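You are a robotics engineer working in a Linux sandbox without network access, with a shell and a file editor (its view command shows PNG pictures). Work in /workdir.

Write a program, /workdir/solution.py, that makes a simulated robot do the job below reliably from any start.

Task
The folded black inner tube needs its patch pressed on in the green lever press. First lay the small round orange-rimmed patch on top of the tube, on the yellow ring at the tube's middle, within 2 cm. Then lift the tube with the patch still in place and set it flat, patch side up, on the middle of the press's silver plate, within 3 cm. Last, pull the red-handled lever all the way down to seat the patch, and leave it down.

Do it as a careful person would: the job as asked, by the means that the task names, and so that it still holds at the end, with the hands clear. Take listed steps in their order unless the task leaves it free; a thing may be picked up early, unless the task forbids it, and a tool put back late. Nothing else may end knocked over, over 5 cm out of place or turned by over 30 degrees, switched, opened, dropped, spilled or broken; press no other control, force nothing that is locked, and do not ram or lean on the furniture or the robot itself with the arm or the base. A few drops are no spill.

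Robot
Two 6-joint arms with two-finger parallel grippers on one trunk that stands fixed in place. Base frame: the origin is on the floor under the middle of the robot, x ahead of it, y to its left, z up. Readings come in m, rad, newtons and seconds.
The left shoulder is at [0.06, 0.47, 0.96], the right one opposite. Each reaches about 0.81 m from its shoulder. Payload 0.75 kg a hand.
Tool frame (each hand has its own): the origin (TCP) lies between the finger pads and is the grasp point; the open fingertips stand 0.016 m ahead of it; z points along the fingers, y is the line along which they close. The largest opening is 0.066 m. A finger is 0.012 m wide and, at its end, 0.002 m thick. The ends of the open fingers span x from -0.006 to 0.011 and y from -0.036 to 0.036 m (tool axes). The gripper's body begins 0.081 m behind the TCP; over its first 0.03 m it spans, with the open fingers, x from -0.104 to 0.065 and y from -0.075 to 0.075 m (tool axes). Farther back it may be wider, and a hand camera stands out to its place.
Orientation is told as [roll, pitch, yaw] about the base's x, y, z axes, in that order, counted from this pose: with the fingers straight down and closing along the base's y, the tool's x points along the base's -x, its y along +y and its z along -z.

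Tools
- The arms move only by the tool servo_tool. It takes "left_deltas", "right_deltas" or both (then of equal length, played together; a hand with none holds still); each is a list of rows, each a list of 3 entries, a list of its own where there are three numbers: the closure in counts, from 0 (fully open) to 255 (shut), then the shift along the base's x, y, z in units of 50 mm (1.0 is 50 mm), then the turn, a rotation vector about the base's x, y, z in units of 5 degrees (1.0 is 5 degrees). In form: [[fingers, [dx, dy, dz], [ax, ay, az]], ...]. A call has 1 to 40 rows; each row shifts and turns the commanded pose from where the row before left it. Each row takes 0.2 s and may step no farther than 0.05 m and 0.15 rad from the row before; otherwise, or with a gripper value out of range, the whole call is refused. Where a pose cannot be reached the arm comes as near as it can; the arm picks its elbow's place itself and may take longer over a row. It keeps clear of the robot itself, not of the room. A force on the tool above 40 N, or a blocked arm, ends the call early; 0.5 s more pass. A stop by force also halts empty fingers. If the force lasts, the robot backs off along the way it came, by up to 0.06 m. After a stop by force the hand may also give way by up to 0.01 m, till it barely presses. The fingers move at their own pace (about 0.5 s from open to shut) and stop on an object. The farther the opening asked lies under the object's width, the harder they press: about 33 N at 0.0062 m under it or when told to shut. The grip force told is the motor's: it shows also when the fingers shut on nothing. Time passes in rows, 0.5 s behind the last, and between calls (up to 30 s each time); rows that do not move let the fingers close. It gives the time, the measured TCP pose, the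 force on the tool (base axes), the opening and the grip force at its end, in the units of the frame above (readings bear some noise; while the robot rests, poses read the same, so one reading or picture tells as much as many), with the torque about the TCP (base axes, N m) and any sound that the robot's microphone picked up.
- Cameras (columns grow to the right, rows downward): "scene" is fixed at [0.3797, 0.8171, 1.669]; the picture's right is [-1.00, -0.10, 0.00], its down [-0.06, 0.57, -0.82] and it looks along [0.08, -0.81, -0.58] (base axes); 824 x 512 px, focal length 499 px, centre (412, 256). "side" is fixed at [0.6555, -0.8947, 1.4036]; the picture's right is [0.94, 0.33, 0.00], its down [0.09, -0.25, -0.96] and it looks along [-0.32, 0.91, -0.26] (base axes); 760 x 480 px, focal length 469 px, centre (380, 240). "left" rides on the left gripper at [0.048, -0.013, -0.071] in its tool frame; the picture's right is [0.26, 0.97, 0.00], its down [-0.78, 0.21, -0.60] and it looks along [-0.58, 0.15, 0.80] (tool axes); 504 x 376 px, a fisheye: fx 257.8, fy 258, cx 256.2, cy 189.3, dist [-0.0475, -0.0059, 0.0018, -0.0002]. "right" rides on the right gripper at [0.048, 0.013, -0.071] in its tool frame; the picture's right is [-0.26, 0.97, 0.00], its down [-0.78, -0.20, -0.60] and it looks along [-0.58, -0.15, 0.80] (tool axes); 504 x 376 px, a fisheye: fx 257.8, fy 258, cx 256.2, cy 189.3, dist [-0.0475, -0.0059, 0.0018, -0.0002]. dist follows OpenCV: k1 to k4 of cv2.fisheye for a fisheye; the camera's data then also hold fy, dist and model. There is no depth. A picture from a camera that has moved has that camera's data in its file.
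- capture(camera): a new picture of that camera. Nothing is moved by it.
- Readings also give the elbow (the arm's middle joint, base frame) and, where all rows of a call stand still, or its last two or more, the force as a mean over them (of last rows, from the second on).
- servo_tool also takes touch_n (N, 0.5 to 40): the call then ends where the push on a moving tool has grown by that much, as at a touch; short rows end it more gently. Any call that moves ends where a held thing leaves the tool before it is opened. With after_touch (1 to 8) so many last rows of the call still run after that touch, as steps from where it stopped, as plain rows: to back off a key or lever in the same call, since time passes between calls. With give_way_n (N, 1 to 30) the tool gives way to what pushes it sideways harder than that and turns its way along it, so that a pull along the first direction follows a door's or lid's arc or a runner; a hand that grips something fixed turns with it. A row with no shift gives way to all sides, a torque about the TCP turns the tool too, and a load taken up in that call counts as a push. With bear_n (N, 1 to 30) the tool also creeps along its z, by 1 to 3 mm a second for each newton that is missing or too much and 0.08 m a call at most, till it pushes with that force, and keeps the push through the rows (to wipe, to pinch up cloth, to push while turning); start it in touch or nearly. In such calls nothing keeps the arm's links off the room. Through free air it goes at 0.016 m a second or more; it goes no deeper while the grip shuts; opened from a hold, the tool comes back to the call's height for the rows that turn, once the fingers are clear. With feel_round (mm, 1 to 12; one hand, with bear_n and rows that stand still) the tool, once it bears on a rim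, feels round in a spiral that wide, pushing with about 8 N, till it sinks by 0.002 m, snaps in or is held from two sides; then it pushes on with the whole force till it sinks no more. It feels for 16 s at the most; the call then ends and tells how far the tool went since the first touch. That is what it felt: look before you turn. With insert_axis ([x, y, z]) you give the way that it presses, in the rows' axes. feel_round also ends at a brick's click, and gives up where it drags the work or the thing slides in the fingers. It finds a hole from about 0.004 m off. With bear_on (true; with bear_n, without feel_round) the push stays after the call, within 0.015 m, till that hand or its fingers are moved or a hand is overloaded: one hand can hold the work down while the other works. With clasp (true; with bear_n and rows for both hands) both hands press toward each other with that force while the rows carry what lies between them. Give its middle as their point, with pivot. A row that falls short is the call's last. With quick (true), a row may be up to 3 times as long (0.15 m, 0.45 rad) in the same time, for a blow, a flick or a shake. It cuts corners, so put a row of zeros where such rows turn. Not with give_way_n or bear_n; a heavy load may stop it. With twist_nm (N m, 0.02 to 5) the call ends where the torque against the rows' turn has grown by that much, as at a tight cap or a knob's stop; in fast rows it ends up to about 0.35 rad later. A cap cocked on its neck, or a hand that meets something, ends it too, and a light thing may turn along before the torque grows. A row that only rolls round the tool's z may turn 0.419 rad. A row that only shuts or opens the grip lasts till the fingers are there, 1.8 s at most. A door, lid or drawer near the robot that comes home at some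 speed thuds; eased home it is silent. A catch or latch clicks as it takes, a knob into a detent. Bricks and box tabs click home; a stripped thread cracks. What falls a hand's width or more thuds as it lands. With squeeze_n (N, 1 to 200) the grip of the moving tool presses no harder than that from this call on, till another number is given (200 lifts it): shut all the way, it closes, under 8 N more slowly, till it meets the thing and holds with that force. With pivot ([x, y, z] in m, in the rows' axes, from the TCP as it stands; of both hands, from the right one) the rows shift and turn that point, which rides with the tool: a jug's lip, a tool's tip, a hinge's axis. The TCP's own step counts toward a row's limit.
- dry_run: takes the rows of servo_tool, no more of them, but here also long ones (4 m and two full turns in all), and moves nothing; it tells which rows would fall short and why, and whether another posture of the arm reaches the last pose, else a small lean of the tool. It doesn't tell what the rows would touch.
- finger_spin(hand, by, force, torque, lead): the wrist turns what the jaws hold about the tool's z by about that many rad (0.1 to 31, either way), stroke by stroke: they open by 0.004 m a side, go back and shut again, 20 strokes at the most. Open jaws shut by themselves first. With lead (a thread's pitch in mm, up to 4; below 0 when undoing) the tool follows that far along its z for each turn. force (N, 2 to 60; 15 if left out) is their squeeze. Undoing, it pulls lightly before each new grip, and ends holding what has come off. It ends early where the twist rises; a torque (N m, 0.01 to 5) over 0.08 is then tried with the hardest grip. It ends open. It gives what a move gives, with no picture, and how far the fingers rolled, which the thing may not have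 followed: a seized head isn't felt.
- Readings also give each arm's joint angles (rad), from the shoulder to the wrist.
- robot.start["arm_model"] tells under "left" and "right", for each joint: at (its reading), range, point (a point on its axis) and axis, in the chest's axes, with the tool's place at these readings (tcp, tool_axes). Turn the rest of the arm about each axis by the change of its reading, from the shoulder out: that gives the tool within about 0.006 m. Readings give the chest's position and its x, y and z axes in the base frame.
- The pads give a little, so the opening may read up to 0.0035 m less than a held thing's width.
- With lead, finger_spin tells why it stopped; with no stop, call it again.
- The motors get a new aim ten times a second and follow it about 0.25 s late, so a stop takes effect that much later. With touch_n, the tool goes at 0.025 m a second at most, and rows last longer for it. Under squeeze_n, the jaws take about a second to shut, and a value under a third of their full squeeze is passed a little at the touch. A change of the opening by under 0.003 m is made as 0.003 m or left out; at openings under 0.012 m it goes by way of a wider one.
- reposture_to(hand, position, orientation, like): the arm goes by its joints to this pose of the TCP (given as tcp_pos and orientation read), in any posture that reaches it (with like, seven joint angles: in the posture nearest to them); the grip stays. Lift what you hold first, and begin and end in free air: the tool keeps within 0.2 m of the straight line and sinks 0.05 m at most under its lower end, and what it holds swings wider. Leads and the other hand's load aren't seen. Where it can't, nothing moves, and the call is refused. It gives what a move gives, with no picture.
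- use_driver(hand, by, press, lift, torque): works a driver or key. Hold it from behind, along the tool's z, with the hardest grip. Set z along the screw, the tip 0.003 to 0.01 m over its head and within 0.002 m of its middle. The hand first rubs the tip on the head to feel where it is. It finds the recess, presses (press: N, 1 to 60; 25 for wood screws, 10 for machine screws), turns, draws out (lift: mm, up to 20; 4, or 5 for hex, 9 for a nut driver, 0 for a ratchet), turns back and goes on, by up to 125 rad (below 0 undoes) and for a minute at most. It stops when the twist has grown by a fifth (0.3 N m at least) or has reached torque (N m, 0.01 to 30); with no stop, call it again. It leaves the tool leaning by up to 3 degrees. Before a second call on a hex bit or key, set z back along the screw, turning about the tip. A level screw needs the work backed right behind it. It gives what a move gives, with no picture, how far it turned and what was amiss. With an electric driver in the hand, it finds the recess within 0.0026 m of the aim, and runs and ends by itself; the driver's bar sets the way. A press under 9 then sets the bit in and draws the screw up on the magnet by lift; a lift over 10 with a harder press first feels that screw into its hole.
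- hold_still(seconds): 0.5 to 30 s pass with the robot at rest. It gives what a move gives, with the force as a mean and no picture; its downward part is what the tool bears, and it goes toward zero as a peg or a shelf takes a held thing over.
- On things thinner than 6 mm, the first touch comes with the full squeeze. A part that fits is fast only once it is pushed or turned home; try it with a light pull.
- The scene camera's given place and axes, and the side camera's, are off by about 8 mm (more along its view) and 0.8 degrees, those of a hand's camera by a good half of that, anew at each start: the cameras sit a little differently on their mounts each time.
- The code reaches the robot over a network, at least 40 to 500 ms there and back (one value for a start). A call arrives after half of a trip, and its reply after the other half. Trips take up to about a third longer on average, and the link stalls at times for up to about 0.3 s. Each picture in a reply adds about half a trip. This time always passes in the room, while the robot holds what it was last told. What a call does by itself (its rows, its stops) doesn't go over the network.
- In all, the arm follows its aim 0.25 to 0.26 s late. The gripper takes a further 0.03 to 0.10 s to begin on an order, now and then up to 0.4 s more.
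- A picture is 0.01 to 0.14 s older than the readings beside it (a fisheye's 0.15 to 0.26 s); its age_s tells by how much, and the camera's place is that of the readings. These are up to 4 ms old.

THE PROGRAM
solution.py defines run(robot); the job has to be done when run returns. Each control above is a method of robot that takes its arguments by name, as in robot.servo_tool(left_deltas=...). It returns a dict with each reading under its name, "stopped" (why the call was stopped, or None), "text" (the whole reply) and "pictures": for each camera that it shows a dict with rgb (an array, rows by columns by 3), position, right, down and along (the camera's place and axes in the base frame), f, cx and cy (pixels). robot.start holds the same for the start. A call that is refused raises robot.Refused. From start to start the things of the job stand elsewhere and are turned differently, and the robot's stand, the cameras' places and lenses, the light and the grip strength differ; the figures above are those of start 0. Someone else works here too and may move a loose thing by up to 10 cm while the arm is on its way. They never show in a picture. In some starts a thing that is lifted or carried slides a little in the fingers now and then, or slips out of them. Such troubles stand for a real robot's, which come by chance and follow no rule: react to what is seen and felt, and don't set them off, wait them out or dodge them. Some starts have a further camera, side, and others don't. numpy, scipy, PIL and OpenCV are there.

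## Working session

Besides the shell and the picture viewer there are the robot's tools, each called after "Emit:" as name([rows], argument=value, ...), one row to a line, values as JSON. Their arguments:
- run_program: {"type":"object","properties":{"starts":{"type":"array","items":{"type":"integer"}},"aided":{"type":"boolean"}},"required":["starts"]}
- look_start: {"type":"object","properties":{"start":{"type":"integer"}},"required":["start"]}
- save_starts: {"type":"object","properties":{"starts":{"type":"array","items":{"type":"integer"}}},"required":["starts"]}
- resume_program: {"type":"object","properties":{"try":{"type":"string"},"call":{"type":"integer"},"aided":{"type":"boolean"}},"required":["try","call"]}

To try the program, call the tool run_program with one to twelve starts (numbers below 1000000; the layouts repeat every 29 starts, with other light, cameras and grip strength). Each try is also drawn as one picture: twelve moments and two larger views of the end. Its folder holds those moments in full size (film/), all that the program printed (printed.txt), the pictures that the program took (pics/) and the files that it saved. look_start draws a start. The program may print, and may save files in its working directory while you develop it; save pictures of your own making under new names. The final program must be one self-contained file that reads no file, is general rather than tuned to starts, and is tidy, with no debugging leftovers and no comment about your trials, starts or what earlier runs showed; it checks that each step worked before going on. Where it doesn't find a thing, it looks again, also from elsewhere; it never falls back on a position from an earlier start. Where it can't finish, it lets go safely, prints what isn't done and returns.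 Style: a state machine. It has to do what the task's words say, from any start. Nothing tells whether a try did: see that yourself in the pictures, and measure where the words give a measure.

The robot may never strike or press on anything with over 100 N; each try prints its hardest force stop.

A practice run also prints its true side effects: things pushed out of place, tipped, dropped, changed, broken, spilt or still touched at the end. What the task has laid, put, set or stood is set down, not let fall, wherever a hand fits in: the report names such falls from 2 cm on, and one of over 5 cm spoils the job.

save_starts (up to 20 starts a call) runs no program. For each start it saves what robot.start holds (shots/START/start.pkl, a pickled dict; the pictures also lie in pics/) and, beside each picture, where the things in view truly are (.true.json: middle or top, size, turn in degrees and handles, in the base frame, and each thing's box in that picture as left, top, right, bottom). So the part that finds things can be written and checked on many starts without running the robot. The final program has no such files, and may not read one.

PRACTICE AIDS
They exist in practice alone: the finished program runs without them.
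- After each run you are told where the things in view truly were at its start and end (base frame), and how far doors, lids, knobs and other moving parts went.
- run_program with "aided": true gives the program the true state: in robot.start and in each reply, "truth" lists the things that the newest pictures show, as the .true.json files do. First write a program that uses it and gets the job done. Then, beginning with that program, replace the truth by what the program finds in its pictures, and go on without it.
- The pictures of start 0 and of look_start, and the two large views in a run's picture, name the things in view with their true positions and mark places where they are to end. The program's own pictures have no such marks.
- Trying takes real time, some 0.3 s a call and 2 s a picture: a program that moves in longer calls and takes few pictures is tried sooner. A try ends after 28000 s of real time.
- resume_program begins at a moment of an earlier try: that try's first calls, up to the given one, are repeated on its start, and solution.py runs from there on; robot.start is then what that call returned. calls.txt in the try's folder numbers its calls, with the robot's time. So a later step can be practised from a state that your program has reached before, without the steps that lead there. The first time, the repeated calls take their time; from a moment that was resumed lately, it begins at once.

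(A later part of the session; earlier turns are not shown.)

View /workdir/view/z.png

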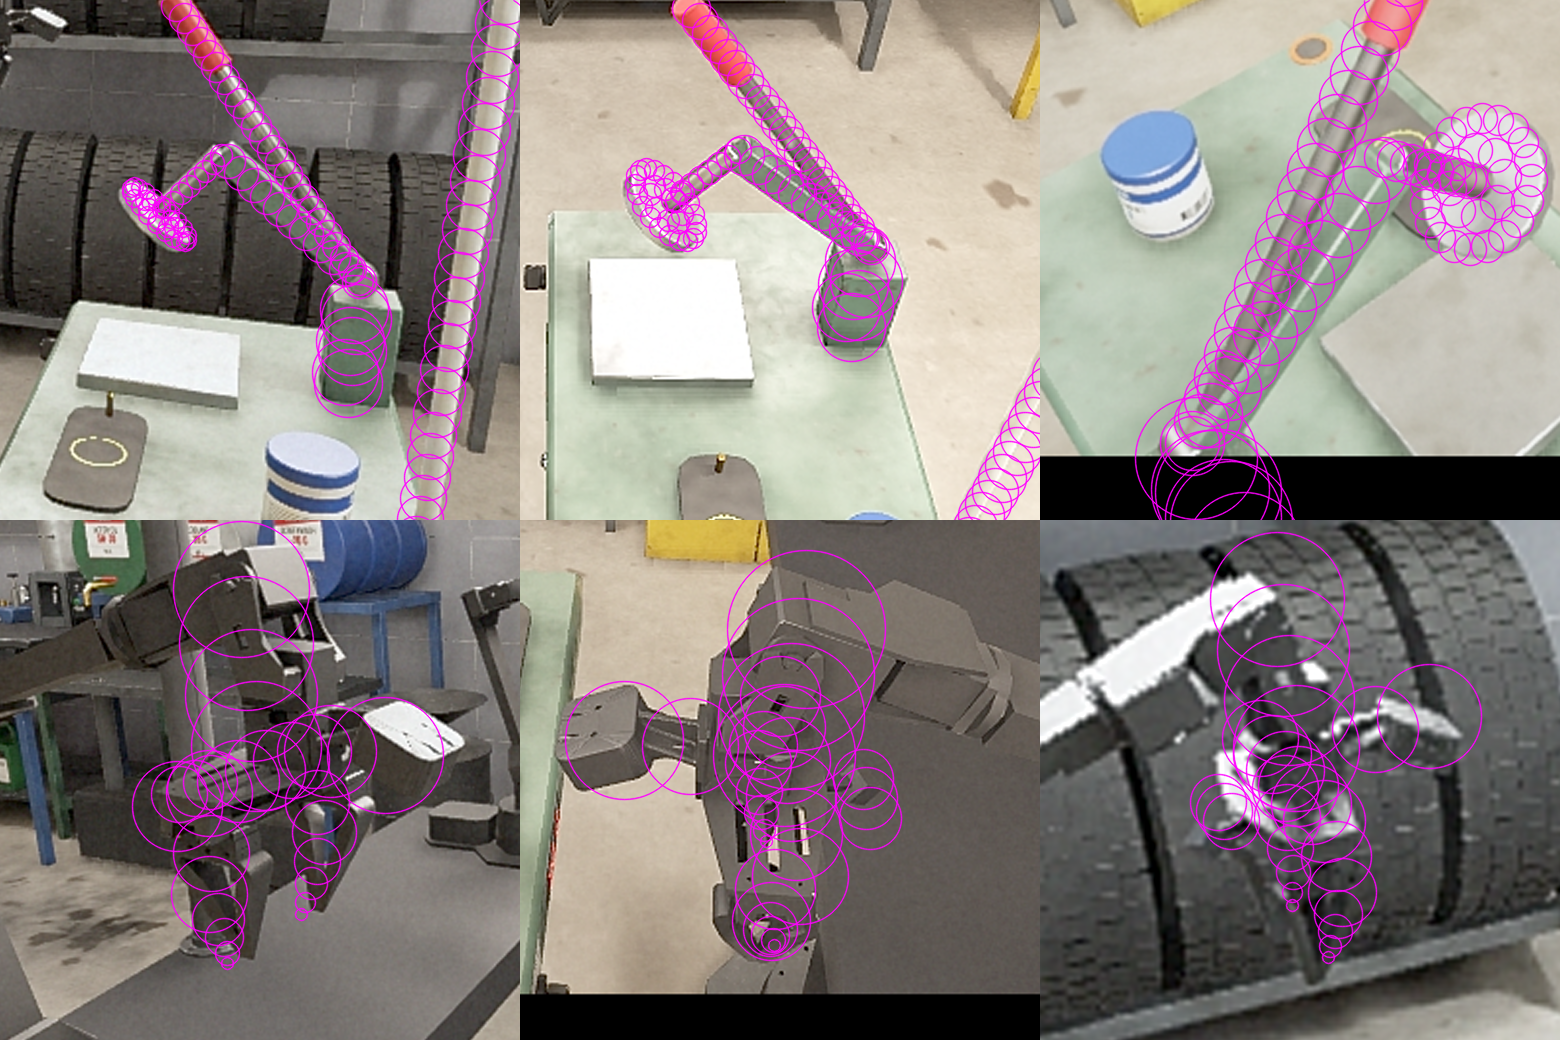

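```bash
cd /workdir && ls && wc -l src/*.py && cat src/10_head.py src/20_view.py
```

```text
_all.py
a1.py
a2.py
a3.py
calib.py
d1.py
d2.py
d3.py
d4.py
d5.py
dbg.py
dv.py
e1.py
e2.py
e3.py
e4.py
explib.py
lib.py
mont.py
pics
runs
sheet.py
shots
solution.py
src
start0
summ.py
t_scene.py
view
xlog.py
  111 src/10_head.py
  219 src/20_view.py
  193 src/30_things.py
  101 src/40_arm.py
   71 src/45_clear.py
  695 total
"""Lay a patch on an inner tube, set the tube in the lever press and pull the lever down.

The fixed cameras tell roughly where things are. Every grasp and every placing is then steered by the
hand's own camera, which is first calibrated against the fingertips that it sees.
"""
from dataclasses import dataclass, replace
from functools import cached_property

import cv2
import numpy as np
from scipy.spatial.distance import cdist
from scipy.spatial.transform import Rotation

# ---------------------------------------------------------------- sizes of the things (m, rad)

BENCH_Z = 0.88
BENCH_X, BENCH_Y = (-0.14, 0.26), (-0.42, 0.18)      # in the press's frame: origin on the plate's middle
PLATE_HALF, PLATE_RISE = 0.09, 0.02
HINGE = np.array([0.21, 0.0, 0.12])
HANDLE_UP = np.array([0.01, 0.0, 0.39])
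HANDLE_RADIUS, HANDLE_HALF = 0.014, 0.05
LEVER_TRAVEL = np.radians(40)

PATCH_RADIUS, PATCH_RIM_TOP = 0.0217, 0.0006
PATCH_CORE, PATCH_TOP = 0.0155, 0.0013

TUBE_HALF, TUBE_CORNER, TUBE_THICK = np.array([0.1, 0.0425]), 0.03, 0.010
RING_RADIUS = 0.027
VALVE = np.array([0.08, 0.0, 0.0])                   # in the tube's frame: origin on the ring's middle
VALVE_RADIUS, VALVE_HEIGHT = 0.0037, 0.026

TUB_RADIUS, TUB_HEIGHT = 0.04, 0.09

TIP = np.array([0.0097, 0.0, 0.016])                 # tool frame: between the fingertips' lower corners
FULL_OPENING = 0.066

UP = np.array([0.0, 0.0, 1.0])


# ---------------------------------------------------------------- geometry

def unit(v):
    return v / np.maximum(np.linalg.norm(v, axis=-1, keepdims=True), 1e-12)


def turn(rotvec):
    return Rotation.from_rotvec(rotvec).as_matrix()


def rotvec(rot):
    return Rotation.from_matrix(rot).as_rotvec()


def heading(angle):
    return np.array([np.cos(angle), np.sin(angle), 0.0])


def bearing(v):
    return np.arctan2(v[1], v[0])


def wrap(angle):
    return (angle + np.pi) % (2 * np.pi) - np.pi


def flat(v):
    """Length of a vector's level part."""
    return float(np.hypot(v[0], v[1]))


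@dataclass
class Pose:
    pos: np.ndarray
    rot: np.ndarray

    @staticmethod
    def level(pos, yaw=0.0):
        return Pose(np.array(pos, float), turn(yaw * UP))

    @property
    def yaw(self):
        return bearing(self.rot[:, 0])

    @property
    def normal(self):
        return self.rot[:, 2]

    @property
    def tilt(self):
        return float(np.arccos(np.clip(self.rot[2, 2], -1, 1)))

    def at(self, local):
        return self.pos + np.asarray(local, float) @ self.rot.T

    def local(self, points):
        return (np.asarray(points, float) - self.pos) @ self.rot

    def moved(self, step):
        """Shifted by step[:3] and turned about its own origin by step[3:], both in the base's axes."""
        return Pose(self.pos + step[:3], turn(step[3:]) @ self.rot)

    def shifted(self, local, yaw=0.0):
        return Pose(self.at(local), self.rot @ turn(yaw * UP))

    def __matmul__(self, other):
        return Pose(self.at(other.pos), self.rot @ other.rot)

    def inverse(self):
        return Pose(-self.pos @ self.rot, self.rot.T)


# ---------------------------------------------------------------- pictures and pose fitting

class View:
    """A picture with its camera. `mount` corrects the camera's place; `blind` marks useless pixels."""

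    def __init__(self, picture, mount=None):
        self.picture = picture
        self.rgb = np.asarray(picture["rgb"], np.float32)
        axes = np.array([picture["right"], picture["down"], picture["along"]], float).T
        self.camera = Pose(np.array(picture["position"], float), Rotation.from_matrix(axes).as_matrix())
        if mount is not None:
            self.camera = self.camera @ mount
        self.fisheye = picture.get("model") == "fisheye"
        self.blind = np.zeros(self.rgb.shape[:2], np.float32)
        if self.fisheye:
            rows, cols = np.indices(self.blind.shape)
            self.blind[np.hypot(cols - picture["cx"], rows - picture["cy"]) > picture["f"]] = 1

    def project(self, points):
        p, q = self.picture, self.camera.local(points)
        if self.fisheye:
            r = np.maximum(np.hypot(q[..., 0], q[..., 1]), 1e-9)
            angle = np.minimum(np.arctan2(r, q[..., 2]), 1.7)
            k = p["dist"]
            scale = angle * np.polyval([k[3], k[2], k[1], k[0], 1.0], angle ** 2) / r
        else:
            scale = 1 / np.maximum(q[..., 2], 1e-3)
        return np.stack([p["cx"] + p["f"] * scale * q[..., 0], p["cy"] + p.get("fy", p["f"]) * scale * q[..., 1]], -1)

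    def pixels_per_metre(self, point):
        return self.picture["f"] / np.linalg.norm(point - self.camera.pos)

    def hide(self, points, margin=4):
        """Mark what lies behind the hull of these points."""
        hull = cv2.convexHull(np.clip(self.project(points), -2000, 2000).astype(np.int32))
        cv2.fillConvexPoly(self.blind, hull, 1.0)
        cv2.polylines(self.blind, [hull], True, 1.0, 2 * margin)

    @staticmethod
    def sample(image, uv, outside=0.0):
        grid = np.clip(uv, -3000, 3000).astype(np.float32).reshape(len(uv), -1, 2)
        values = cv2.remap(image, grid[..., 0], grid[..., 1], cv2.INTER_LINEAR, borderValue=outside)
        return values.reshape(uv.shape[:-1])

    def sees(self, uv):
        return self.sample(self.blind, uv, 1.0) < 0.1

    @cached_property
    def shades(self):
        """Pictures in which one colour each stands out, scaled so that a clear edge is worth about 1."""
        r, g, b = cv2.GaussianBlur(self.rgb, (0, 0), 0.6).transpose(2, 0, 1)
        total = r + g + b + 45
        return {
            "light": np.sqrt(total / 3) / 3,
            "orange": (r - g) / 55,
            "yellow": (g - b - np.abs(r - g)) / 45,
            "brass": 5 * (r - b) / total,
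            "red": 4 * (r - np.maximum(g, b)) / total,
            "green": 25 * (2 * g - r - b) / total,
        }

    def plan(self, shade, plane, reach, cell):
        """One shade as seen from above a plane: the cells' places in that plane, values and validity."""
        steps = np.arange(-reach, reach + cell / 2, cell)
        x, y = np.meshgrid(steps, steps, indexing="ij")
        places = np.stack([x, y, np.zeros_like(x)], -1)
        uv = self.project(plane.at(places))
        return places, self.sample(self.shades[shade], uv), self.sees(uv).astype(np.float32)


@dataclass
class Edge:
    """Points of an outline in a thing's frame. `kind` tells how the shade behaves across it:
    "high" or "low" inside, "any" for a step either way, or "line" for a thin bright line."""
    name: str
    points: np.ndarray
    along: np.ndarray
    outward: np.ndarray
    shade: str
    kind: str
    weight: float = 1.0


def circle(name, radius, z, shade, kind, count=48, weight=1.0):
    angles = np.linspace(0, 2 * np.pi, count, endpoint=False)
    outward = np.stack([np.cos(angles), np.sin(angles), np.zeros(count)], -1)
    return Edge(name, radius * outward + z * UP, np.cross(UP, outward), outward, shade, kind, weight)


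def segment(name, a, b, outward, shade, kind, count, weight=1.0):
    a, b = np.asarray(a, float), np.asarray(b, float)
    points = a + ((np.arange(count) + 0.5) / count)[:, None] * (b - a)
    return Edge(name, points, np.tile(unit(b - a), (count, 1)), np.tile(outward, (count, 1)), shade, kind, weight)


def polygon(name, corners, shade, kind, spacing, weight=1.0):
    """The sides of a level polygon whose corners run anticlockwise."""
    corners = np.c_[corners, np.zeros(len(corners))]
    sides = [segment(name, a, b, np.cross(unit(b - a), UP), shade, kind, max(1, round(flat(b - a) / spacing)))
             for a, b in zip(corners, np.roll(corners, -1, 0))]
    return Edge(name, *(np.vstack([getattr(s, part) for s in sides]) for part in ("points", "along", "outward")),
                shade, kind, weight)


def with_wall(edge, eye, depth):
    """The silhouette of a slab: its lower edge wherever the side wall faces the eye."""
    facing = np.sum((eye - edge.points) * edge.outward, -1) > 0
    return replace(edge, points=edge.points - depth * facing[:, None] * UP)


def cylinder(name, foot, height, radius, eye, shade, count):
    """The silhouette of a cylinder that stands on `foot` along z."""
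    toward = unit((eye - foot) * [1, 1, 0])
    side = np.cross(UP, toward)
    edges = [segment(name, foot + s * radius * side + 0.1 * height * UP, foot + s * radius * side + 0.9 * height * UP,
                     s * side, shade, "high", count) for s in (-1, 1)]
    angles = np.linspace(-0.6, 0.6, count // 2)[:, None]
    for z, way in ((0.0, -UP), (height, UP)):
        face_shows = (eye - foot - z * UP) @ way > 0
        radial = (np.cos(angles) * toward + np.sin(angles) * side) * (-1 if face_shows else 1)
        edges.append(Edge(name, foot + z * UP + radius * radial, np.cross(UP, radial), np.tile(way, (len(radial), 1)),
                          shade, "high"))
    return edges


def trace(view, pose, edge, reach):
    """Seek an edge across its expected place: pixels, normals, offsets, and which were visible and found."""
    uv = view.project(pose.at(edge.points))
    along = unit(view.project(pose.at(edge.points + 1e-4 * edge.along)) - uv)
    normal = np.stack([-along[:, 1], along[:, 0]], -1)
    normal *= np.sign(np.sum(normal * (view.project(pose.at(edge.points + 1e-4 * edge.outward)) - uv), -1))[:, None]
    gap = 4
    if edge.kind == "line":
        gap = int(np.clip(0.006 * view.pixels_per_metre(pose.pos), 4, 14))
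    steps = 0.5 * np.arange(-int(2 * reach) - gap, int(2 * reach) + gap + 1)
    probe = uv[:, None] + steps[:, None] * normal[:, None]
    profile = np.mean([view.sample(view.shades[edge.shade], probe + s * along[:, None]) for s in (-1, 0, 1)], 0)
    profile = cv2.GaussianBlur(profile, (0, 0), gap / 4, sigmaY=0.01)
    before, here, after = profile[:, :-2 * gap], profile[:, gap:-gap], profile[:, 2 * gap:]
    response = {"high": before - after, "low": after - before, "any": np.abs(after - before),
                "line": here - (before + after) / 2}[edge.kind]
    clear = view.sees(probe)
    clear = clear[:, :-2 * gap] & clear[:, 2 * gap:]
    steps = steps[gap:-gap]
    liking = response * clear * (1 - 0.4 * (steps / reach) ** 2)
    rows, best = np.arange(len(uv)), np.clip(liking.argmax(1), 1, len(steps) - 2)
    left, peak, right = (response[rows, best + i] for i in (-1, 0, 1))
    offset = steps[best] + 0.5 * np.clip(0.5 * (right - left) / np.maximum(2 * peak - left - right, 1e-6), -1, 1)
    visible = clear[:, len(steps) // 2]
    return uv, normal, offset, visible, visible & clear[rows, best] & (peak > 0.18)


@dataclass
class Fit:
    pose: Pose
    shown: dict       # share of each named outline that is in view
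    found: dict       # share of each named outline that lies on an edge in the picture

    def share(self, name):
        """How much of the part in view agrees with the picture."""
        return self.found[name] / max(self.shown[name], 0.15)


def fit_pose(view, start, model, slack, reaches):
    """Move a model's outlines onto the picture's edges. `slack` is the likely error of the start's six values."""
    pose = start
    prior = np.diag(1 / np.square(slack))
    for reach in reaches:
        edges = model(pose.local(view.camera.pos))
        traces = [trace(view, pose, edge, reach) for edge in edges]
        uv, normal, offset, _, found = (np.concatenate(part) for part in zip(*traces))
        points = np.vstack([edge.points for edge in edges])
        weights = found * np.concatenate([np.full(len(edge.points), edge.weight) for edge in edges])
        target = np.sum(uv * normal, -1) + offset

        def miss(trial):
            return target - np.sum(view.project(trial.at(points)) * normal, -1)

        for scale in (reach, reach / 2, reach / 4, reach / 4):
            error = miss(pose)
            slope = np.stack([(error - miss(pose.moved(1e-5 * axis))) / 1e-5 for axis in np.eye(6)], -1)
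            trust = weights / (1 + (error / scale) ** 2) ** 2 / max(1.0, reach / 3) ** 2
            back = np.r_[start.pos - pose.pos, rotvec(start.rot @ pose.rot.T)]
            pose = pose.moved(np.linalg.solve(slope.T @ (trust[:, None] * slope) + prior,
                                              slope.T @ (trust * error) + prior @ back))
    close = max(1.6, 0.001 * view.pixels_per_metre(pose.pos))
    shown, agreed = {}, {}
    for edge in model(pose.local(view.camera.pos)):
        _, _, offset, visible, found = trace(view, pose, edge, 2 * close + 1)
        shown.setdefault(edge.name, []).extend(visible)
        agreed.setdefault(edge.name, []).extend(found & (np.abs(offset) < close))
    return Fit(pose, {k: np.mean(v) for k, v in shown.items()}, {k: np.mean(v) for k, v in agreed.items()})


def band_mean(values, valid, cell, inner, outer):
    """Round each cell of a plan, the mean over a ring-shaped band, and the share of it that is valid."""
    n = int(np.ceil(outer / cell))
    distance = cell * np.hypot(*np.meshgrid(np.arange(-n, n + 1), np.arange(-n, n + 1)))
    kernel = ((distance >= inner) & (distance <= outer)).astype(np.float32)
    kernel /= kernel.sum()
    share = cv2.filter2D(valid, -1, kernel, borderType=cv2.BORDER_CONSTANT)
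    return cv2.filter2D(values * valid, -1, kernel, borderType=cv2.BORDER_CONSTANT) / np.maximum(share, 0.35), share


def ring_places(view, shade, plane, reach, inner, outer, count):
    """The places in a plane that look most like a ring of this shade and about this size."""
    cell = 0.002
    places, values, valid = view.plan(shade, plane, reach + 1.6 * outer, cell)
    values = np.clip(values, -0.3, 1.0)
    score = np.zeros_like(values)
    for k in (0.8, 1.0, 1.25):
        ring, share = band_mean(values, valid, cell, k * inner, k * outer)
        core, _ = band_mean(values, valid, cell, 0, 0.75 * k * inner)
        around, _ = band_mean(values, valid, cell, 1.2 * k * outer, 1.5 * k * outer)
        score = np.maximum(score, (ring - np.maximum(core, around)) * (share > 0.3))
    peaks = np.argwhere((score >= cv2.dilate(score, np.ones((15, 15)))) & (score > 0.04))
    return [places[i, j] for i, j in sorted(peaks, key=lambda ij: -score[ij[0], ij[1]])[:count]]
```

```bash
cd /workdir && cat src/30_things.py
```

```text
# ---------------------------------------------------------------- finding the things

def patch_model(eye):
    rim = with_wall(circle("rim", PATCH_RADIUS, PATCH_RIM_TOP, "orange", "high"), eye, PATCH_RIM_TOP)
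    return [rim, circle("core", PATCH_CORE, PATCH_TOP, "light", "low", 32)]


def tube_corners():
    quarters = [(TUBE_HALF - TUBE_CORNER) * signs + TUBE_CORNER * heading(np.radians(90 * i + angle))[:2]
                for i, signs in enumerate([(1, 1), (-1, 1), (-1, -1), (1, -1)]) for angle in (0, 30, 60, 90)]
    return np.array(quarters)


TUBE_OUTLINE = polygon("outline", tube_corners(), "light", "low", 0.007, 0.4)


def tube_model(eye):
    return [with_wall(TUBE_OUTLINE, eye, TUBE_THICK), circle("ring", RING_RADIUS, 0.0, "yellow", "line"),
            *cylinder("valve", VALVE, VALVE_HEIGHT, VALVE_RADIUS, eye, "brass", 8)]


def plate_model(eye):
    corners = PLATE_HALF * np.array([[1, 1], [-1, 1], [-1, -1], [1, -1]])
    return [polygon("bright", corners, "light", "any", 0.009), polygon("grey", corners, "green", "low", 0.009, 0.4)]


def lever_turn(angle):
    return turn([0.0, -angle, 0.0])


def handle_at(angle):
    """The handle's middle and its direction away from the hinge, in the press's frame."""
    arm = lever_turn(angle) @ (HANDLE_UP - HINGE)
    return HINGE + arm, unit(arm)


def handle_model(eye):
    """The red handle: origin in its middle, z away from the hinge."""
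    return cylinder("handle", -HANDLE_HALF * UP, 2 * HANDLE_HALF, HANDLE_RADIUS, eye, "red", 14)


def finger_model(opening):
    """The outlines of both fingertips, in the tool's frame."""
    edges = []
    for side in (-1, 1):
        y = side * opening / 2
        lower, upper = TIP + [0, y, 0], np.array([-0.0004, y, TIP[2]])
        edges += [segment("tips", lower, upper, UP, "light", "low", 10),
                  segment("backs", lower, [0.0115, y + side * 0.009, 0.002], [1, side, 0], "light", "low", 14, 0.5),
                  segment("fronts", upper, [-0.008, y + side * 0.0025, 0.002], [-1, -side, 0], "light", "low", 14, 0.3)]
    return lambda eye: edges


def finger_hulls(opening):
    """Corners that enclose each finger, in the tool's frame."""
    corners = np.array([[0.0097, 0, 0.016], [-0.0004, 0, 0.016], [0.0115, 0.009, 0.002], [-0.008, 0, 0.002],
                        [0.016, 0.030, -0.028], [0.018, 0.045, -0.04], [-0.026, 0, -0.03], [-0.04, 0, -0.06],
                        [-0.04, 0.04, -0.06], [0.016, 0.04, -0.06]])
    return [(corners + [0, opening / 2, 0]) * [1, side, 1] for side in (-1, 1)]


def fingertip_offset(view, tool, opening):
    """Where the fingers are seen, as a pose near `tool`; None if they do not stand out."""
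    model = finger_model(opening)
    edges = model(None)
    points, outward = (np.vstack([getattr(edge, part) for edge in edges]) for part in ("points", "outward"))
    steps = np.arange(-0.012, 0.0121, 0.0015)
    shifts = np.stack(np.meshgrid(steps, steps, steps[::2]), -1).reshape(-1, 1, 3)
    inside, outside = (view.sample(view.shades["light"], view.project(tool.at(points + shifts + d * unit(outward))))
                       for d in (-0.0012, 0.0012))
    start = tool.shifted(shifts[np.clip(outside - inside, -1, 0.8).mean(1).argmax(), 0])
    fit = fit_pose(view, start, model, [0.01] * 3 + [0.002] * 3, (6, 4, 3, 3))
    return fit.pose if min(fit.found["tips"], fit.found["backs"]) > 0.75 else None


def slack_for(view, tilt=0.06):
    """How far a level thing may seem to be off: a fixed camera is true, a hand's camera leans with the arm."""
    if view.fisheye:
        return [0.03, 0.03, 0.02, tilt, tilt, 0.3]
    return [0.03, 0.03, 0.0005, 0.005, 0.005, 0.3]


def reaches_for(view, pose, error):
    first = np.clip(error * view.pixels_per_metre(pose.pos), 3, 24)
    return [max(first * share, 2.5) for share in (1, 0.8, 0.5, 0.3, 0.15, 0.1)]


def find_patch(view, guess, reach, tilt=0.06):
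    """The pose of the patch's underside near `guess`, or None."""
    best, best_score = None, 0.0
    for place in ring_places(view, "orange", guess, reach, PATCH_CORE, PATCH_RADIUS, 3):
        start = guess.shifted(place)
        fit = fit_pose(view, start, patch_model, slack_for(view, tilt)[:5] + [1e-4], reaches_for(view, start, 0.006))
        score = fit.found["rim"] + fit.found["core"]
        if (min(fit.share("rim"), fit.share("core")) > 0.6 and score > max(best_score, 0.9)
                and abs(guess.local(fit.pose.pos)[2]) < 0.04):
            best, best_score = fit.pose, score
    return best


def tube_yaw(view, middle):
    """The way from a ring at `middle` to the valve, judged by the dark outline and the brass stem."""
    outline = TUBE_OUTLINE
    yaws = np.linspace(0, np.pi, 36, endpoint=False)
    contrast = []
    for yaw in yaws:
        pose = middle.shifted([0, 0, 0], yaw)
        inner, outer = (view.project(pose.at(outline.points + d * outline.outward)) for d in (-0.012, 0.014))
        step = view.sample(view.shades["light"], outer) - view.sample(view.shades["light"], inner)
        contrast.append(np.mean(np.clip(step, -0.5, 0.8) * view.sees(inner) * view.sees(outer)))
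    return yaws[np.argmax(contrast)]


def find_tube(view, guess, reach, tilt=0.06):
    """The pose of the tube's top near `guess`, with x toward the valve, or None."""
    starts = [guess]
    for place in ring_places(view, "yellow", guess, reach, RING_RADIUS - 0.004, RING_RADIUS + 0.004, 3):
        yaw = tube_yaw(view, guess.shifted(place))
        starts += [guess.shifted(place, yaw), guess.shifted(place, yaw + np.pi)]
    best, best_score = None, 0.0
    for start in starts:
        fit = fit_pose(view, start, tube_model, slack_for(view, tilt), reaches_for(view, start, 0.012))
        score = fit.found["outline"] + fit.found["ring"] + 0.3 * fit.found["valve"]
        score += 0.05 * np.cos(fit.pose.yaw - guess.yaw)
        if (fit.share("outline") > 0.5 and fit.share("ring") > 0.45 and score > max(best_score, 0.75)
                and abs(guess.local(fit.pose.pos)[2]) < 0.04):
            best, best_score = fit.pose, score
    return best


def find_plate(view, guess, reach, swing):
    """The pose of the plate's top within `reach` and `swing` of `guess`, or None."""
    steps = np.arange(-reach, reach + 0.001, 0.008)
    shifts = np.stack(np.meshgrid(steps, steps, [0.0]), -1).reshape(-1, 1, 3)
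    scored = []
    for yaw in np.arange(-swing, swing + 0.01, 0.1):
        pose = guess.shifted([0, 0, 0], yaw)
        score = 0.0
        for edge in plate_model(pose.local(view.camera.pos)):
            inner, outer = (view.project(pose.at(edge.points + shifts + d * edge.outward)) for d in (-0.007, 0.007))
            step = view.sample(view.shades[edge.shade], outer) - view.sample(view.shades[edge.shade], inner)
            step = np.abs(step) if edge.kind == "any" else step
            score = score + np.mean(np.clip(step, -0.3, 0.6) * view.sees(inner) * view.sees(outer), 1)
        scored.append((score.max(), pose.shifted(shifts[score.argmax(), 0])))
    best, best_score = None, 0.0
    for _, start in sorted(scored, key=lambda entry: -entry[0])[:2]:
        fit = fit_pose(view, start, plate_model, slack_for(view), reaches_for(view, start, 0.012))
        score = fit.found["bright"] + fit.found["grey"]
        if fit.share("bright") + fit.share("grey") > 1.0 and score > max(best_score, 0.6):
            best, best_score = fit.pose, score
    return best


def handle_pose(press, angle):
    middle, direction = handle_at(angle)
    return press @ Pose(middle, np.c_[np.cross([0, 1, 0], direction), [0, 1, 0], direction])


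def handle_places(view, plane, reach, count):
    """The places in a plane behind which a red thing of about the handle's size shows."""
    cell = 0.004
    places, values, valid = view.plan("red", plane, reach + 0.1, cell)
    values = np.clip(values, 0, 1)
    core, share = band_mean(values, valid, cell, 0, 0.03)
    around, _ = band_mean(values, valid, cell, 0.07, 0.1)
    score = (core - 2 * around) * (share > 0.5)
    peaks = np.argwhere((score >= cv2.dilate(score, np.ones((25, 25)))) & (score > 0.15))
    return [places[i, j] for i, j in sorted(peaks, key=lambda ij: -score[ij[0], ij[1]])[:count]]


def find_handle(view, guess, reach):
    """The pose of the red handle near `guess`, or None."""
    sight = unit(guess.pos - view.camera.pos)
    across = unit(np.cross(guess.normal, sight))
    facing = Pose(guess.pos, np.c_[across, np.cross(sight, across), sight])
    for place in handle_places(view, facing, reach, 3):
        start = Pose(facing.at(place), guess.rot)
        fit = fit_pose(view, start, handle_model, [0.02] * 3 + [0.03] * 3, reaches_for(view, start, 0.02))
        if fit.found["handle"] > 0.55:
            return fit.pose
    return None


def find_press(view):
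    """The press's frame from a fixed camera: a raised red handle with the plate beneath it. None if not seen."""
    plane = Pose.level([0.55, 0.1, BENCH_Z + PLATE_RISE + HANDLE_UP[2]])
    for place in handle_places(view, plane, 0.45, 5):
        plate = find_plate(view, Pose.level(plane.at(place) - HANDLE_UP), 0.04, 0.6)
        if plate is not None and find_handle(view, handle_pose(plate, 0.0), 0.03) is not None:
            return plate
    return None
```

```bash
cd /workdir && cat src/40_arm.py src/45_clear.py xlog.py dbg.py dv.py t_scene.py lib.py
```

```text
# ---------------------------------------------------------------- the arms

FINGERS_DOWN = np.diag([-1.0, 1.0, -1.0])
OPEN, SHUT = 0, 255


def grip_rotation(azimuth, tilt):
    """Fingers that close level, pointing toward `azimuth` and `tilt` away from straight down."""
    return turn(azimuth * UP) @ turn([0.0, -tilt, 0.0]) @ FINGERS_DOWN


def lean_of(pose):
    """The least turn that takes the true upright to a seen thing's normal."""
    return turn(unit(np.cross(UP, pose.normal)) * pose.tilt)


def tool_at(tip, rot):
    return Pose(tip - rot @ TIP, rot)


class Arm:
    """One arm with its hand camera. All moves are steps from the measured pose, since the soft joints sag."""

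    def __init__(self, robot, side):
        self.robot, self.side = robot, side
        self.grip, self.mount = OPEN, None
        self.read(robot.start)
        self.home = self.pose
        model = robot.start["arm_model"][side]
        shoulder, elbow, wrist = (np.array(model["point"][i]) for i in (1, 3, 5))
        self.shoulder = shoulder + robot.start["chest position"]
        self.span = np.linalg.norm(elbow - shoulder) + np.linalg.norm(wrist - elbow)
        self.hand_length = np.linalg.norm(model["tcp"] - wrist)

    def read(self, reply):
        rot = Rotation.from_euler("xyz", reply[self.side + "_orientation"]).as_matrix() @ FINGERS_DOWN
        self.pose = Pose(np.array(reply[self.side + "_tcp_pos"]), rot)
        self.opening = reply[self.side + "_gripper_width"]
        self.force = np.array(reply[self.side + "_force"])
        self.stopped = reply["stopped"]

    @property
    def tip(self):
        return self.pose.at(TIP)

    def stretch(self, pose):
        """The share of its full span that the arm needs for a tool pose."""
        return np.linalg.norm(pose.pos - self.hand_length * pose.normal - self.shoulder) / self.span

    def play(self, steps, **options):
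        """Run steps of (shift, rotation vector); False if the robot stopped them."""
        rows = [[self.grip, (shift / 0.05).tolist(), (np.degrees(spin) / 5).tolist()] for shift, spin in steps]
        for first in range(0, len(rows), 40):
            self.read(self.robot.servo_tool(**{self.side + "_deltas": rows[first:first + 40]}, **options))
            if self.stopped:
                return False
        return True

    def follow(self, path, speed=0.12, **options):
        """Pass through tool poses in straight lines at `speed` (m/s)."""
        steps, last = [], self.pose
        for pose in path:
            shift, spin = pose.pos - last.pos, rotvec(pose.rot @ last.rot.T)
            count = int(np.ceil(max(np.linalg.norm(shift) / (0.2 * speed), np.linalg.norm(spin) / min(speed, 0.14), 1)))
            steps += [(shift / count, spin / count)] * count
            last = pose
        return self.play(steps + [(np.zeros(3), np.zeros(3))], **options)

    def go(self, *path, speed=0.12, within=None):
        """Follow a path; with `within`, make up what the soft joints leave to the last pose."""
        done = self.follow(path, speed)
        for _ in range(3):
            if not done or within is None or np.linalg.norm(path[-1].pos - self.pose.pos) < within:
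                break
            done = self.follow(path[-1:], speed)
        return done

    def shift(self, by, speed=0.06):
        return self.go(Pose(self.pose.pos + by, self.pose.rot), speed=speed)

    def set_opening(self, opening, **options):
        self.grip = int(round(SHUT * (1 - opening / FULL_OPENING)))
        return self.play([(np.zeros(3), np.zeros(3))], **options)

    def calibrate(self, picture):
        """Set the camera's true place on the hand from where it sees the fingertips."""
        view = View(picture)
        seen = fingertip_offset(view, self.pose, self.opening)
        if seen is not None:
            self.mount = view.camera.inverse() @ self.pose @ seen.inverse() @ view.camera

    def look(self):
        picture = self.robot.capture(camera=self.side)["pictures"][self.side]
        if self.mount is None and self.opening > 0.045:
            self.calibrate(picture)
        view = View(picture, self.mount)
        for hull in finger_hulls(self.opening):
            view.hide(self.pose.at(hull), 4 if self.mount else 20)
        return view


# ---------------------------------------------------------------- clearance: everything as balls (x, y, z, radius)

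def balls_along(a, b, radius):
    a, b = np.asarray(a, float), np.asarray(b, float)
    count = int(np.ceil(np.linalg.norm(b - a) / radius)) + 1
    return np.c_[np.linspace(a, b, count), np.full(count, radius)]


def balls_round(middle, radius, thickness, count):
    ring = [middle + (radius - thickness) * heading(angle) for angle in np.linspace(0, 2 * np.pi, count, endpoint=False)]
    return np.c_[ring, np.full(count, thickness)]


def placed(pose, balls):
    return np.c_[pose.at(balls[:, :3]), balls[:, 3]]


def gap(some, others):
    """The least distance between two sets of balls."""
    if len(some) == 0 or len(others) == 0:
        return 1.0
    return float(np.min(cdist(some[:, :3], others[:, :3]) - some[:, 3:] - others[:, 3]))


def press_balls(press, angle=0.0, handle=True):
    """The press with its lever `angle` down from the top, and the lamp pole on the bench."""
    lowered = np.vstack([balls_along([0, 0, 0], [-0.2, 0, 0], 0.02), balls_along([-0.21, 0, 0], [-0.21, 0, -0.09], 0.013),
                         balls_round(np.array([-0.21, 0, -0.1]), 0.056, 0.011, 20),
                         balls_round(np.array([-0.21, 0, -0.1]), 0.035, 0.012, 8)])
    parts = [placed(Pose(HINGE, lever_turn(angle - LEVER_TRAVEL)), lowered)]
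    middle, direction = handle_at(angle)
    if handle:
        parts.append(balls_along(HINGE, middle + (HANDLE_HALF - 0.01) * direction, 0.017))
    parts += [balls_along([0.21, y, 0.0], [0.21, y, 0.08], 0.04) for y in (-0.015, 0.015)]
    parts.append(balls_along([0.24, -0.32, 0.0], [0.24, -0.32, 0.5], 0.02))
    return placed(press, np.vstack(parts))


def tub_balls(tub):
    return placed(tub, np.vstack([balls_round(z * UP, TUB_RADIUS + 0.002, 0.016, 10) for z in (0.012, 0.033, 0.055, 0.077)]))


def tube_balls(tube):
    rim = TUBE_OUTLINE.points - 0.006 * TUBE_OUTLINE.outward - 0.006 * UP
    return placed(tube, np.c_[rim, np.full(len(rim), 0.006)])


def valve_balls(tube):
    return placed(tube, balls_along(VALVE, VALVE + 0.022 * UP, 0.005))


def plate_balls(press):
    corners = (PLATE_HALF - 0.01) * np.array([[1, 1, 0], [-1, 1, 0], [-1, -1, 0], [1, -1, 0]]) - 0.01 * UP
    return placed(press, np.vstack([balls_along(a, b, 0.01) for a, b in zip(corners, np.roll(corners, -1, 0))]))


def finger_balls(opening):
    """Both fingers, in the tool's frame."""
    one = np.array([[0.006, 0.002, 0.012, 0.004], [0.004, 0.004, 0.004, 0.007], [0.001, 0.008, -0.008, 0.011],
                    [-0.001, 0.013, -0.022, 0.015], [-0.003, 0.02, -0.04, 0.021], [-0.003, 0.015, -0.062, 0.021]])
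    one[:, 1] += opening / 2
    return np.vstack([one, one * [1, -1, 1, 1]])


HAND_BALLS = np.vstack([
    balls_along([0.005, -0.06, -0.092], [0.005, 0.06, -0.092], 0.024),         # the fingers' rail
    balls_along([0.0, 0.0, -0.11], [0.0, 0.0, -0.2], 0.038),                   # motors and wrist
    [[-0.085, 0.0, -0.113, 0.032], [-0.05, 0.0, -0.112, 0.026]],               # the housing on top
    balls_along([0.048, -0.013, -0.08], [0.048, 0.013, -0.08], 0.017)])        # the camera beneath



import pickle
class Rec:
    """dev: records every reply"""
    def __init__(s,robot): s._r=robot; s.start=robot.start; s.Refused=robot.Refused; s.log=[('start',{},robot.start)]; s.T={}; s._t(robot.start)
    def _t(s,r):
        for t in r.get('truth') or []: s.T[t['name']]=t
    def __getattr__(s,n):
        f=getattr(s._r,n)
        def g(**k):
            r=f(**k); s.log.append((n,k,r)); s._t(r); return r
        return g
    def save(s): pickle.dump(s.log,open('log.pkl','wb'))
def mm(v): return np.round(np.asarray(v)*1e3,1).tolist()
def dg(v): return np.round(np.degrees(v),1).tolist()
from lib import *
def overlay(v,items,centre=None,half=70,size=380,label=''):
    """items: (pose, model)"""
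    c=v.project(items[0][0].pos) if centre is None else centre
    k=size/(2*half); M=np.array([[k,0,-(c[0]-half)*k],[0,k,-(c[1]-half)*k]])
    im=cv2.warpAffine(np.asarray(v.picture['rgb']),M,(size,size),flags=cv2.INTER_CUBIC)
    for pose,model in items:
        if pose is None: continue
        for e in model(pose.local(v.camera.pos)):
            uv,n,off,vis,f=trace(v,pose,e,3.4)
            for p,nn,o,vv,ff in zip(uv,n,off,vis,f):
                q=(p-c+half)*k
                cv2.circle(im,(int(q[0]),int(q[1])),1,(0,255,0) if ff and abs(o)<1.2 else (255,0,255) if vv else (0,0,255),-1)
    if v.fisheye: im=im[::-1,::-1].copy()
    cv2.putText(im,label,(3,14),0,.5,(0,255,255),1); return im
def show(L,cols=4):
    L=list(L)
    while len(L)%cols: L.append(np.zeros_like(L[0]))
    cv2.imwrite('/workdir/view/z.png',np.vstack([np.hstack(L[i:i+cols]) for i in range(0,len(L),cols)])[...,::-1])
def fs(f): return ' '.join('%s %.2f/%.2f'%(k,f.found[k],f.shown[k]) for k in f.found)
import pickle
R0=np.diag([-1.,1.,-1.])
def toolpose(r,h): return Pose(np.array(r[h+'_tcp_pos']),Rotation.from_euler('xyz',r[h+'_orientation']).as_matrix()@R0)
def mount_of(pic,tool,w):
    v=View(pic); seen=fingertip_offset(v,tool,w)
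    return None if seen is None else v.camera.inverse()@tool@seen.inverse()@v.camera
def handview(pic,tool,w,mount):
    v=View(pic,mount)
    for hull in finger_hulls(w): v.hide(tool.at(hull))
    return v
def resid(v,pose,model,reach=4):
    out={}
    for e in model(pose.local(v.camera.pos)):
        uv,n,off,vis,f=trace(v,pose,e,reach); out.setdefault(e.name,[]).extend(off[f])
    return {k:np.array(a) for k,a in out.items()}
def shots(run,h):
    """yield (index, view, tool, opening, truth) for hand pictures of a recorded run"""
    import glob
    L=pickle.load(open(glob.glob(f'/workdir/runs/{run}*')[0]+'/log.pkl','rb')); last=L[0][2]; items=[]; mounts=[]
    for i,(n,k,r) in enumerate(L):
        if h+'_tcp_pos' in r: last=r
        if h in r.get('pictures',{}): items.append((i,r,toolpose(last,h),last[h+'_gripper_width']))
    mount=None
    for i,r,tool,w in items:
        if w>.045: mount=mount_of(r['pictures'][h],tool,w)
        if mount: break
    for i,r,tool,w in items[1:]:
        yield i,handview(r['pictures'][h],tool,w,mount),tool,w,{t['name']:t for t in r.get('truth',[])}
def rect(v,p,res=.0003,hx=.12,hy=.06):
    X,Y=np.meshgrid(np.arange(-hx,hx,res),np.arange(hy,-hy,-res)); uv=v.project(p.at(np.stack([X,Y,0*X],-1))).astype(np.float32)
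    o=cv2.remap(np.asarray(v.picture['rgb']),uv[...,0],uv[...,1],cv2.INTER_CUBIC); return (255*(o/255.)**.7).astype(np.uint8)
import pickle, json, cv2, numpy as np
def load(s):
    d=pickle.load(open(f'/workdir/shots/{s}/start.pkl','rb'))
    T={t['name']:t for t in json.load(open(f'/workdir/shots/{s}/pics/000_scene.true.json'))['things']}
    return d,T
def proj(p,P):
    R=np.array([p['right'],p['down'],p['along']]); q=(np.asarray(P)-p['position'])@R.T
    if p.get('model')=='fisheye':
        r=np.hypot(q[...,0],q[...,1]); th=np.arctan2(r,q[...,2]); k=p['dist']
        td=th*(1+k[0]*th**2+k[1]*th**4+k[2]*th**6+k[3]*th**8); s=td/np.maximum(r,1e-9)
        return np.stack([p['cx']+p['f']*s*q[...,0],p['cy']+p['fy']*s*q[...,1]],-1)
    return np.stack([p['cx']+p['f']*q[...,0]/q[...,2],p['cy']+p['f']*q[...,1]/q[...,2]],-1)
def top(p,c,z,hx,hy,res):
    xs=np.arange(hx[1],hx[0],-res)+c[0]; ys=np.arange(hy[1],hy[0],-res)+c[1]
    X,Y=np.meshgrid(xs,ys,indexing='ij'); uv=proj(p,np.stack([X,Y,np.full_like(X,z)],-1)).astype(np.float32)
    return cv2.remap(p['rgb'],uv[...,0],uv[...,1],cv2.INTER_CUBIC)
def rays(p,uv):
    uv=np.asarray(uv,float)
    x=(uv[...,0]-p['cx'])/p['f']; y=(uv[...,1]-p['cy'])/p.get('fy',p['f'])
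    if p.get('model')=='fisheye':
        td=np.hypot(x,y); th=td.copy(); k=p['dist']
        for _ in range(8): th=td/(1+k[0]*th**2+k[1]*th**4+k[2]*th**6+k[3]*th**8)
        s=np.sin(th)/np.maximum(td,1e-9); q=np.stack([x*s,y*s,np.cos(th)],-1)
    else:
        q=np.stack([x,y,np.ones_like(x)],-1); q/=np.linalg.norm(q,axis=-1,keepdims=True)
    return q@np.array([p['right'],p['down'],p['along']])
from lib import *
from dv import load
import sys,time,glob
S=[int(a) for a in sys.argv[1:]] or sorted(int(p.split('/')[1]) for p in glob.glob('shots/*'))
for cam in('scene','side'):
  miss={'press':[],'tube':[],'patch':[]}; E={'press':[],'tube':[],'patch':[]}; t0=time.time()
  for s in S:
    d,T=load(s)
    if cam not in d['pictures']: continue
    v=View(d['pictures'][cam]); PL=np.array(T['vulcaniser plate']['top'])
    pr=find_press(v)
    ref=pr or Pose.level(PL)
    tu=find_tube(v,ref.shifted([.06,-.25,-.01],np.pi/2),.25); pa=find_patch(v,ref.shifted([.06,-.25,-.02]),.25)
    for k,p,t,y in(('press',pr,PL,0),('tube',tu,T['folded inner tube']['centre'],np.pi/2),('patch',pa,T['tube patch']['centre'],None)):
        if p is None: miss[k].append(s); continue
        e=p.pos[:2]-np.array(t)[:2]; rel=e-(pr.pos[:2]-PL[:2]) if pr else e*0; dy=0 if y is None else np.degrees(wrap(p.yaw-y)); E[k].append([flat(e)*1e3,flat(rel)*1e3,abs(dy)])
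        if flat(rel)>.015 or flat(e)>.045 or abs(dy)>5: print('  BAD',cam,s,k,np.round(e*1e3),np.round(rel*1e3),round(dy))
  print(cam,'miss',miss,'time',round((time.time()-t0)/len(S),2))
  for k in E: print('  ',k,'median',np.round(np.median(E[k],0),1),'max',np.round(np.max(E[k],0),1))
import glob as _g
exec(compile(''.join(open(f).read() for f in sorted(_g.glob('/workdir/src/*.py'))),'/workdir/_all.py','exec'))
open('/workdir/_all.py','w').write(''.join(open(f).read() for f in sorted(_g.glob('/workdir/src/*.py'))))
```

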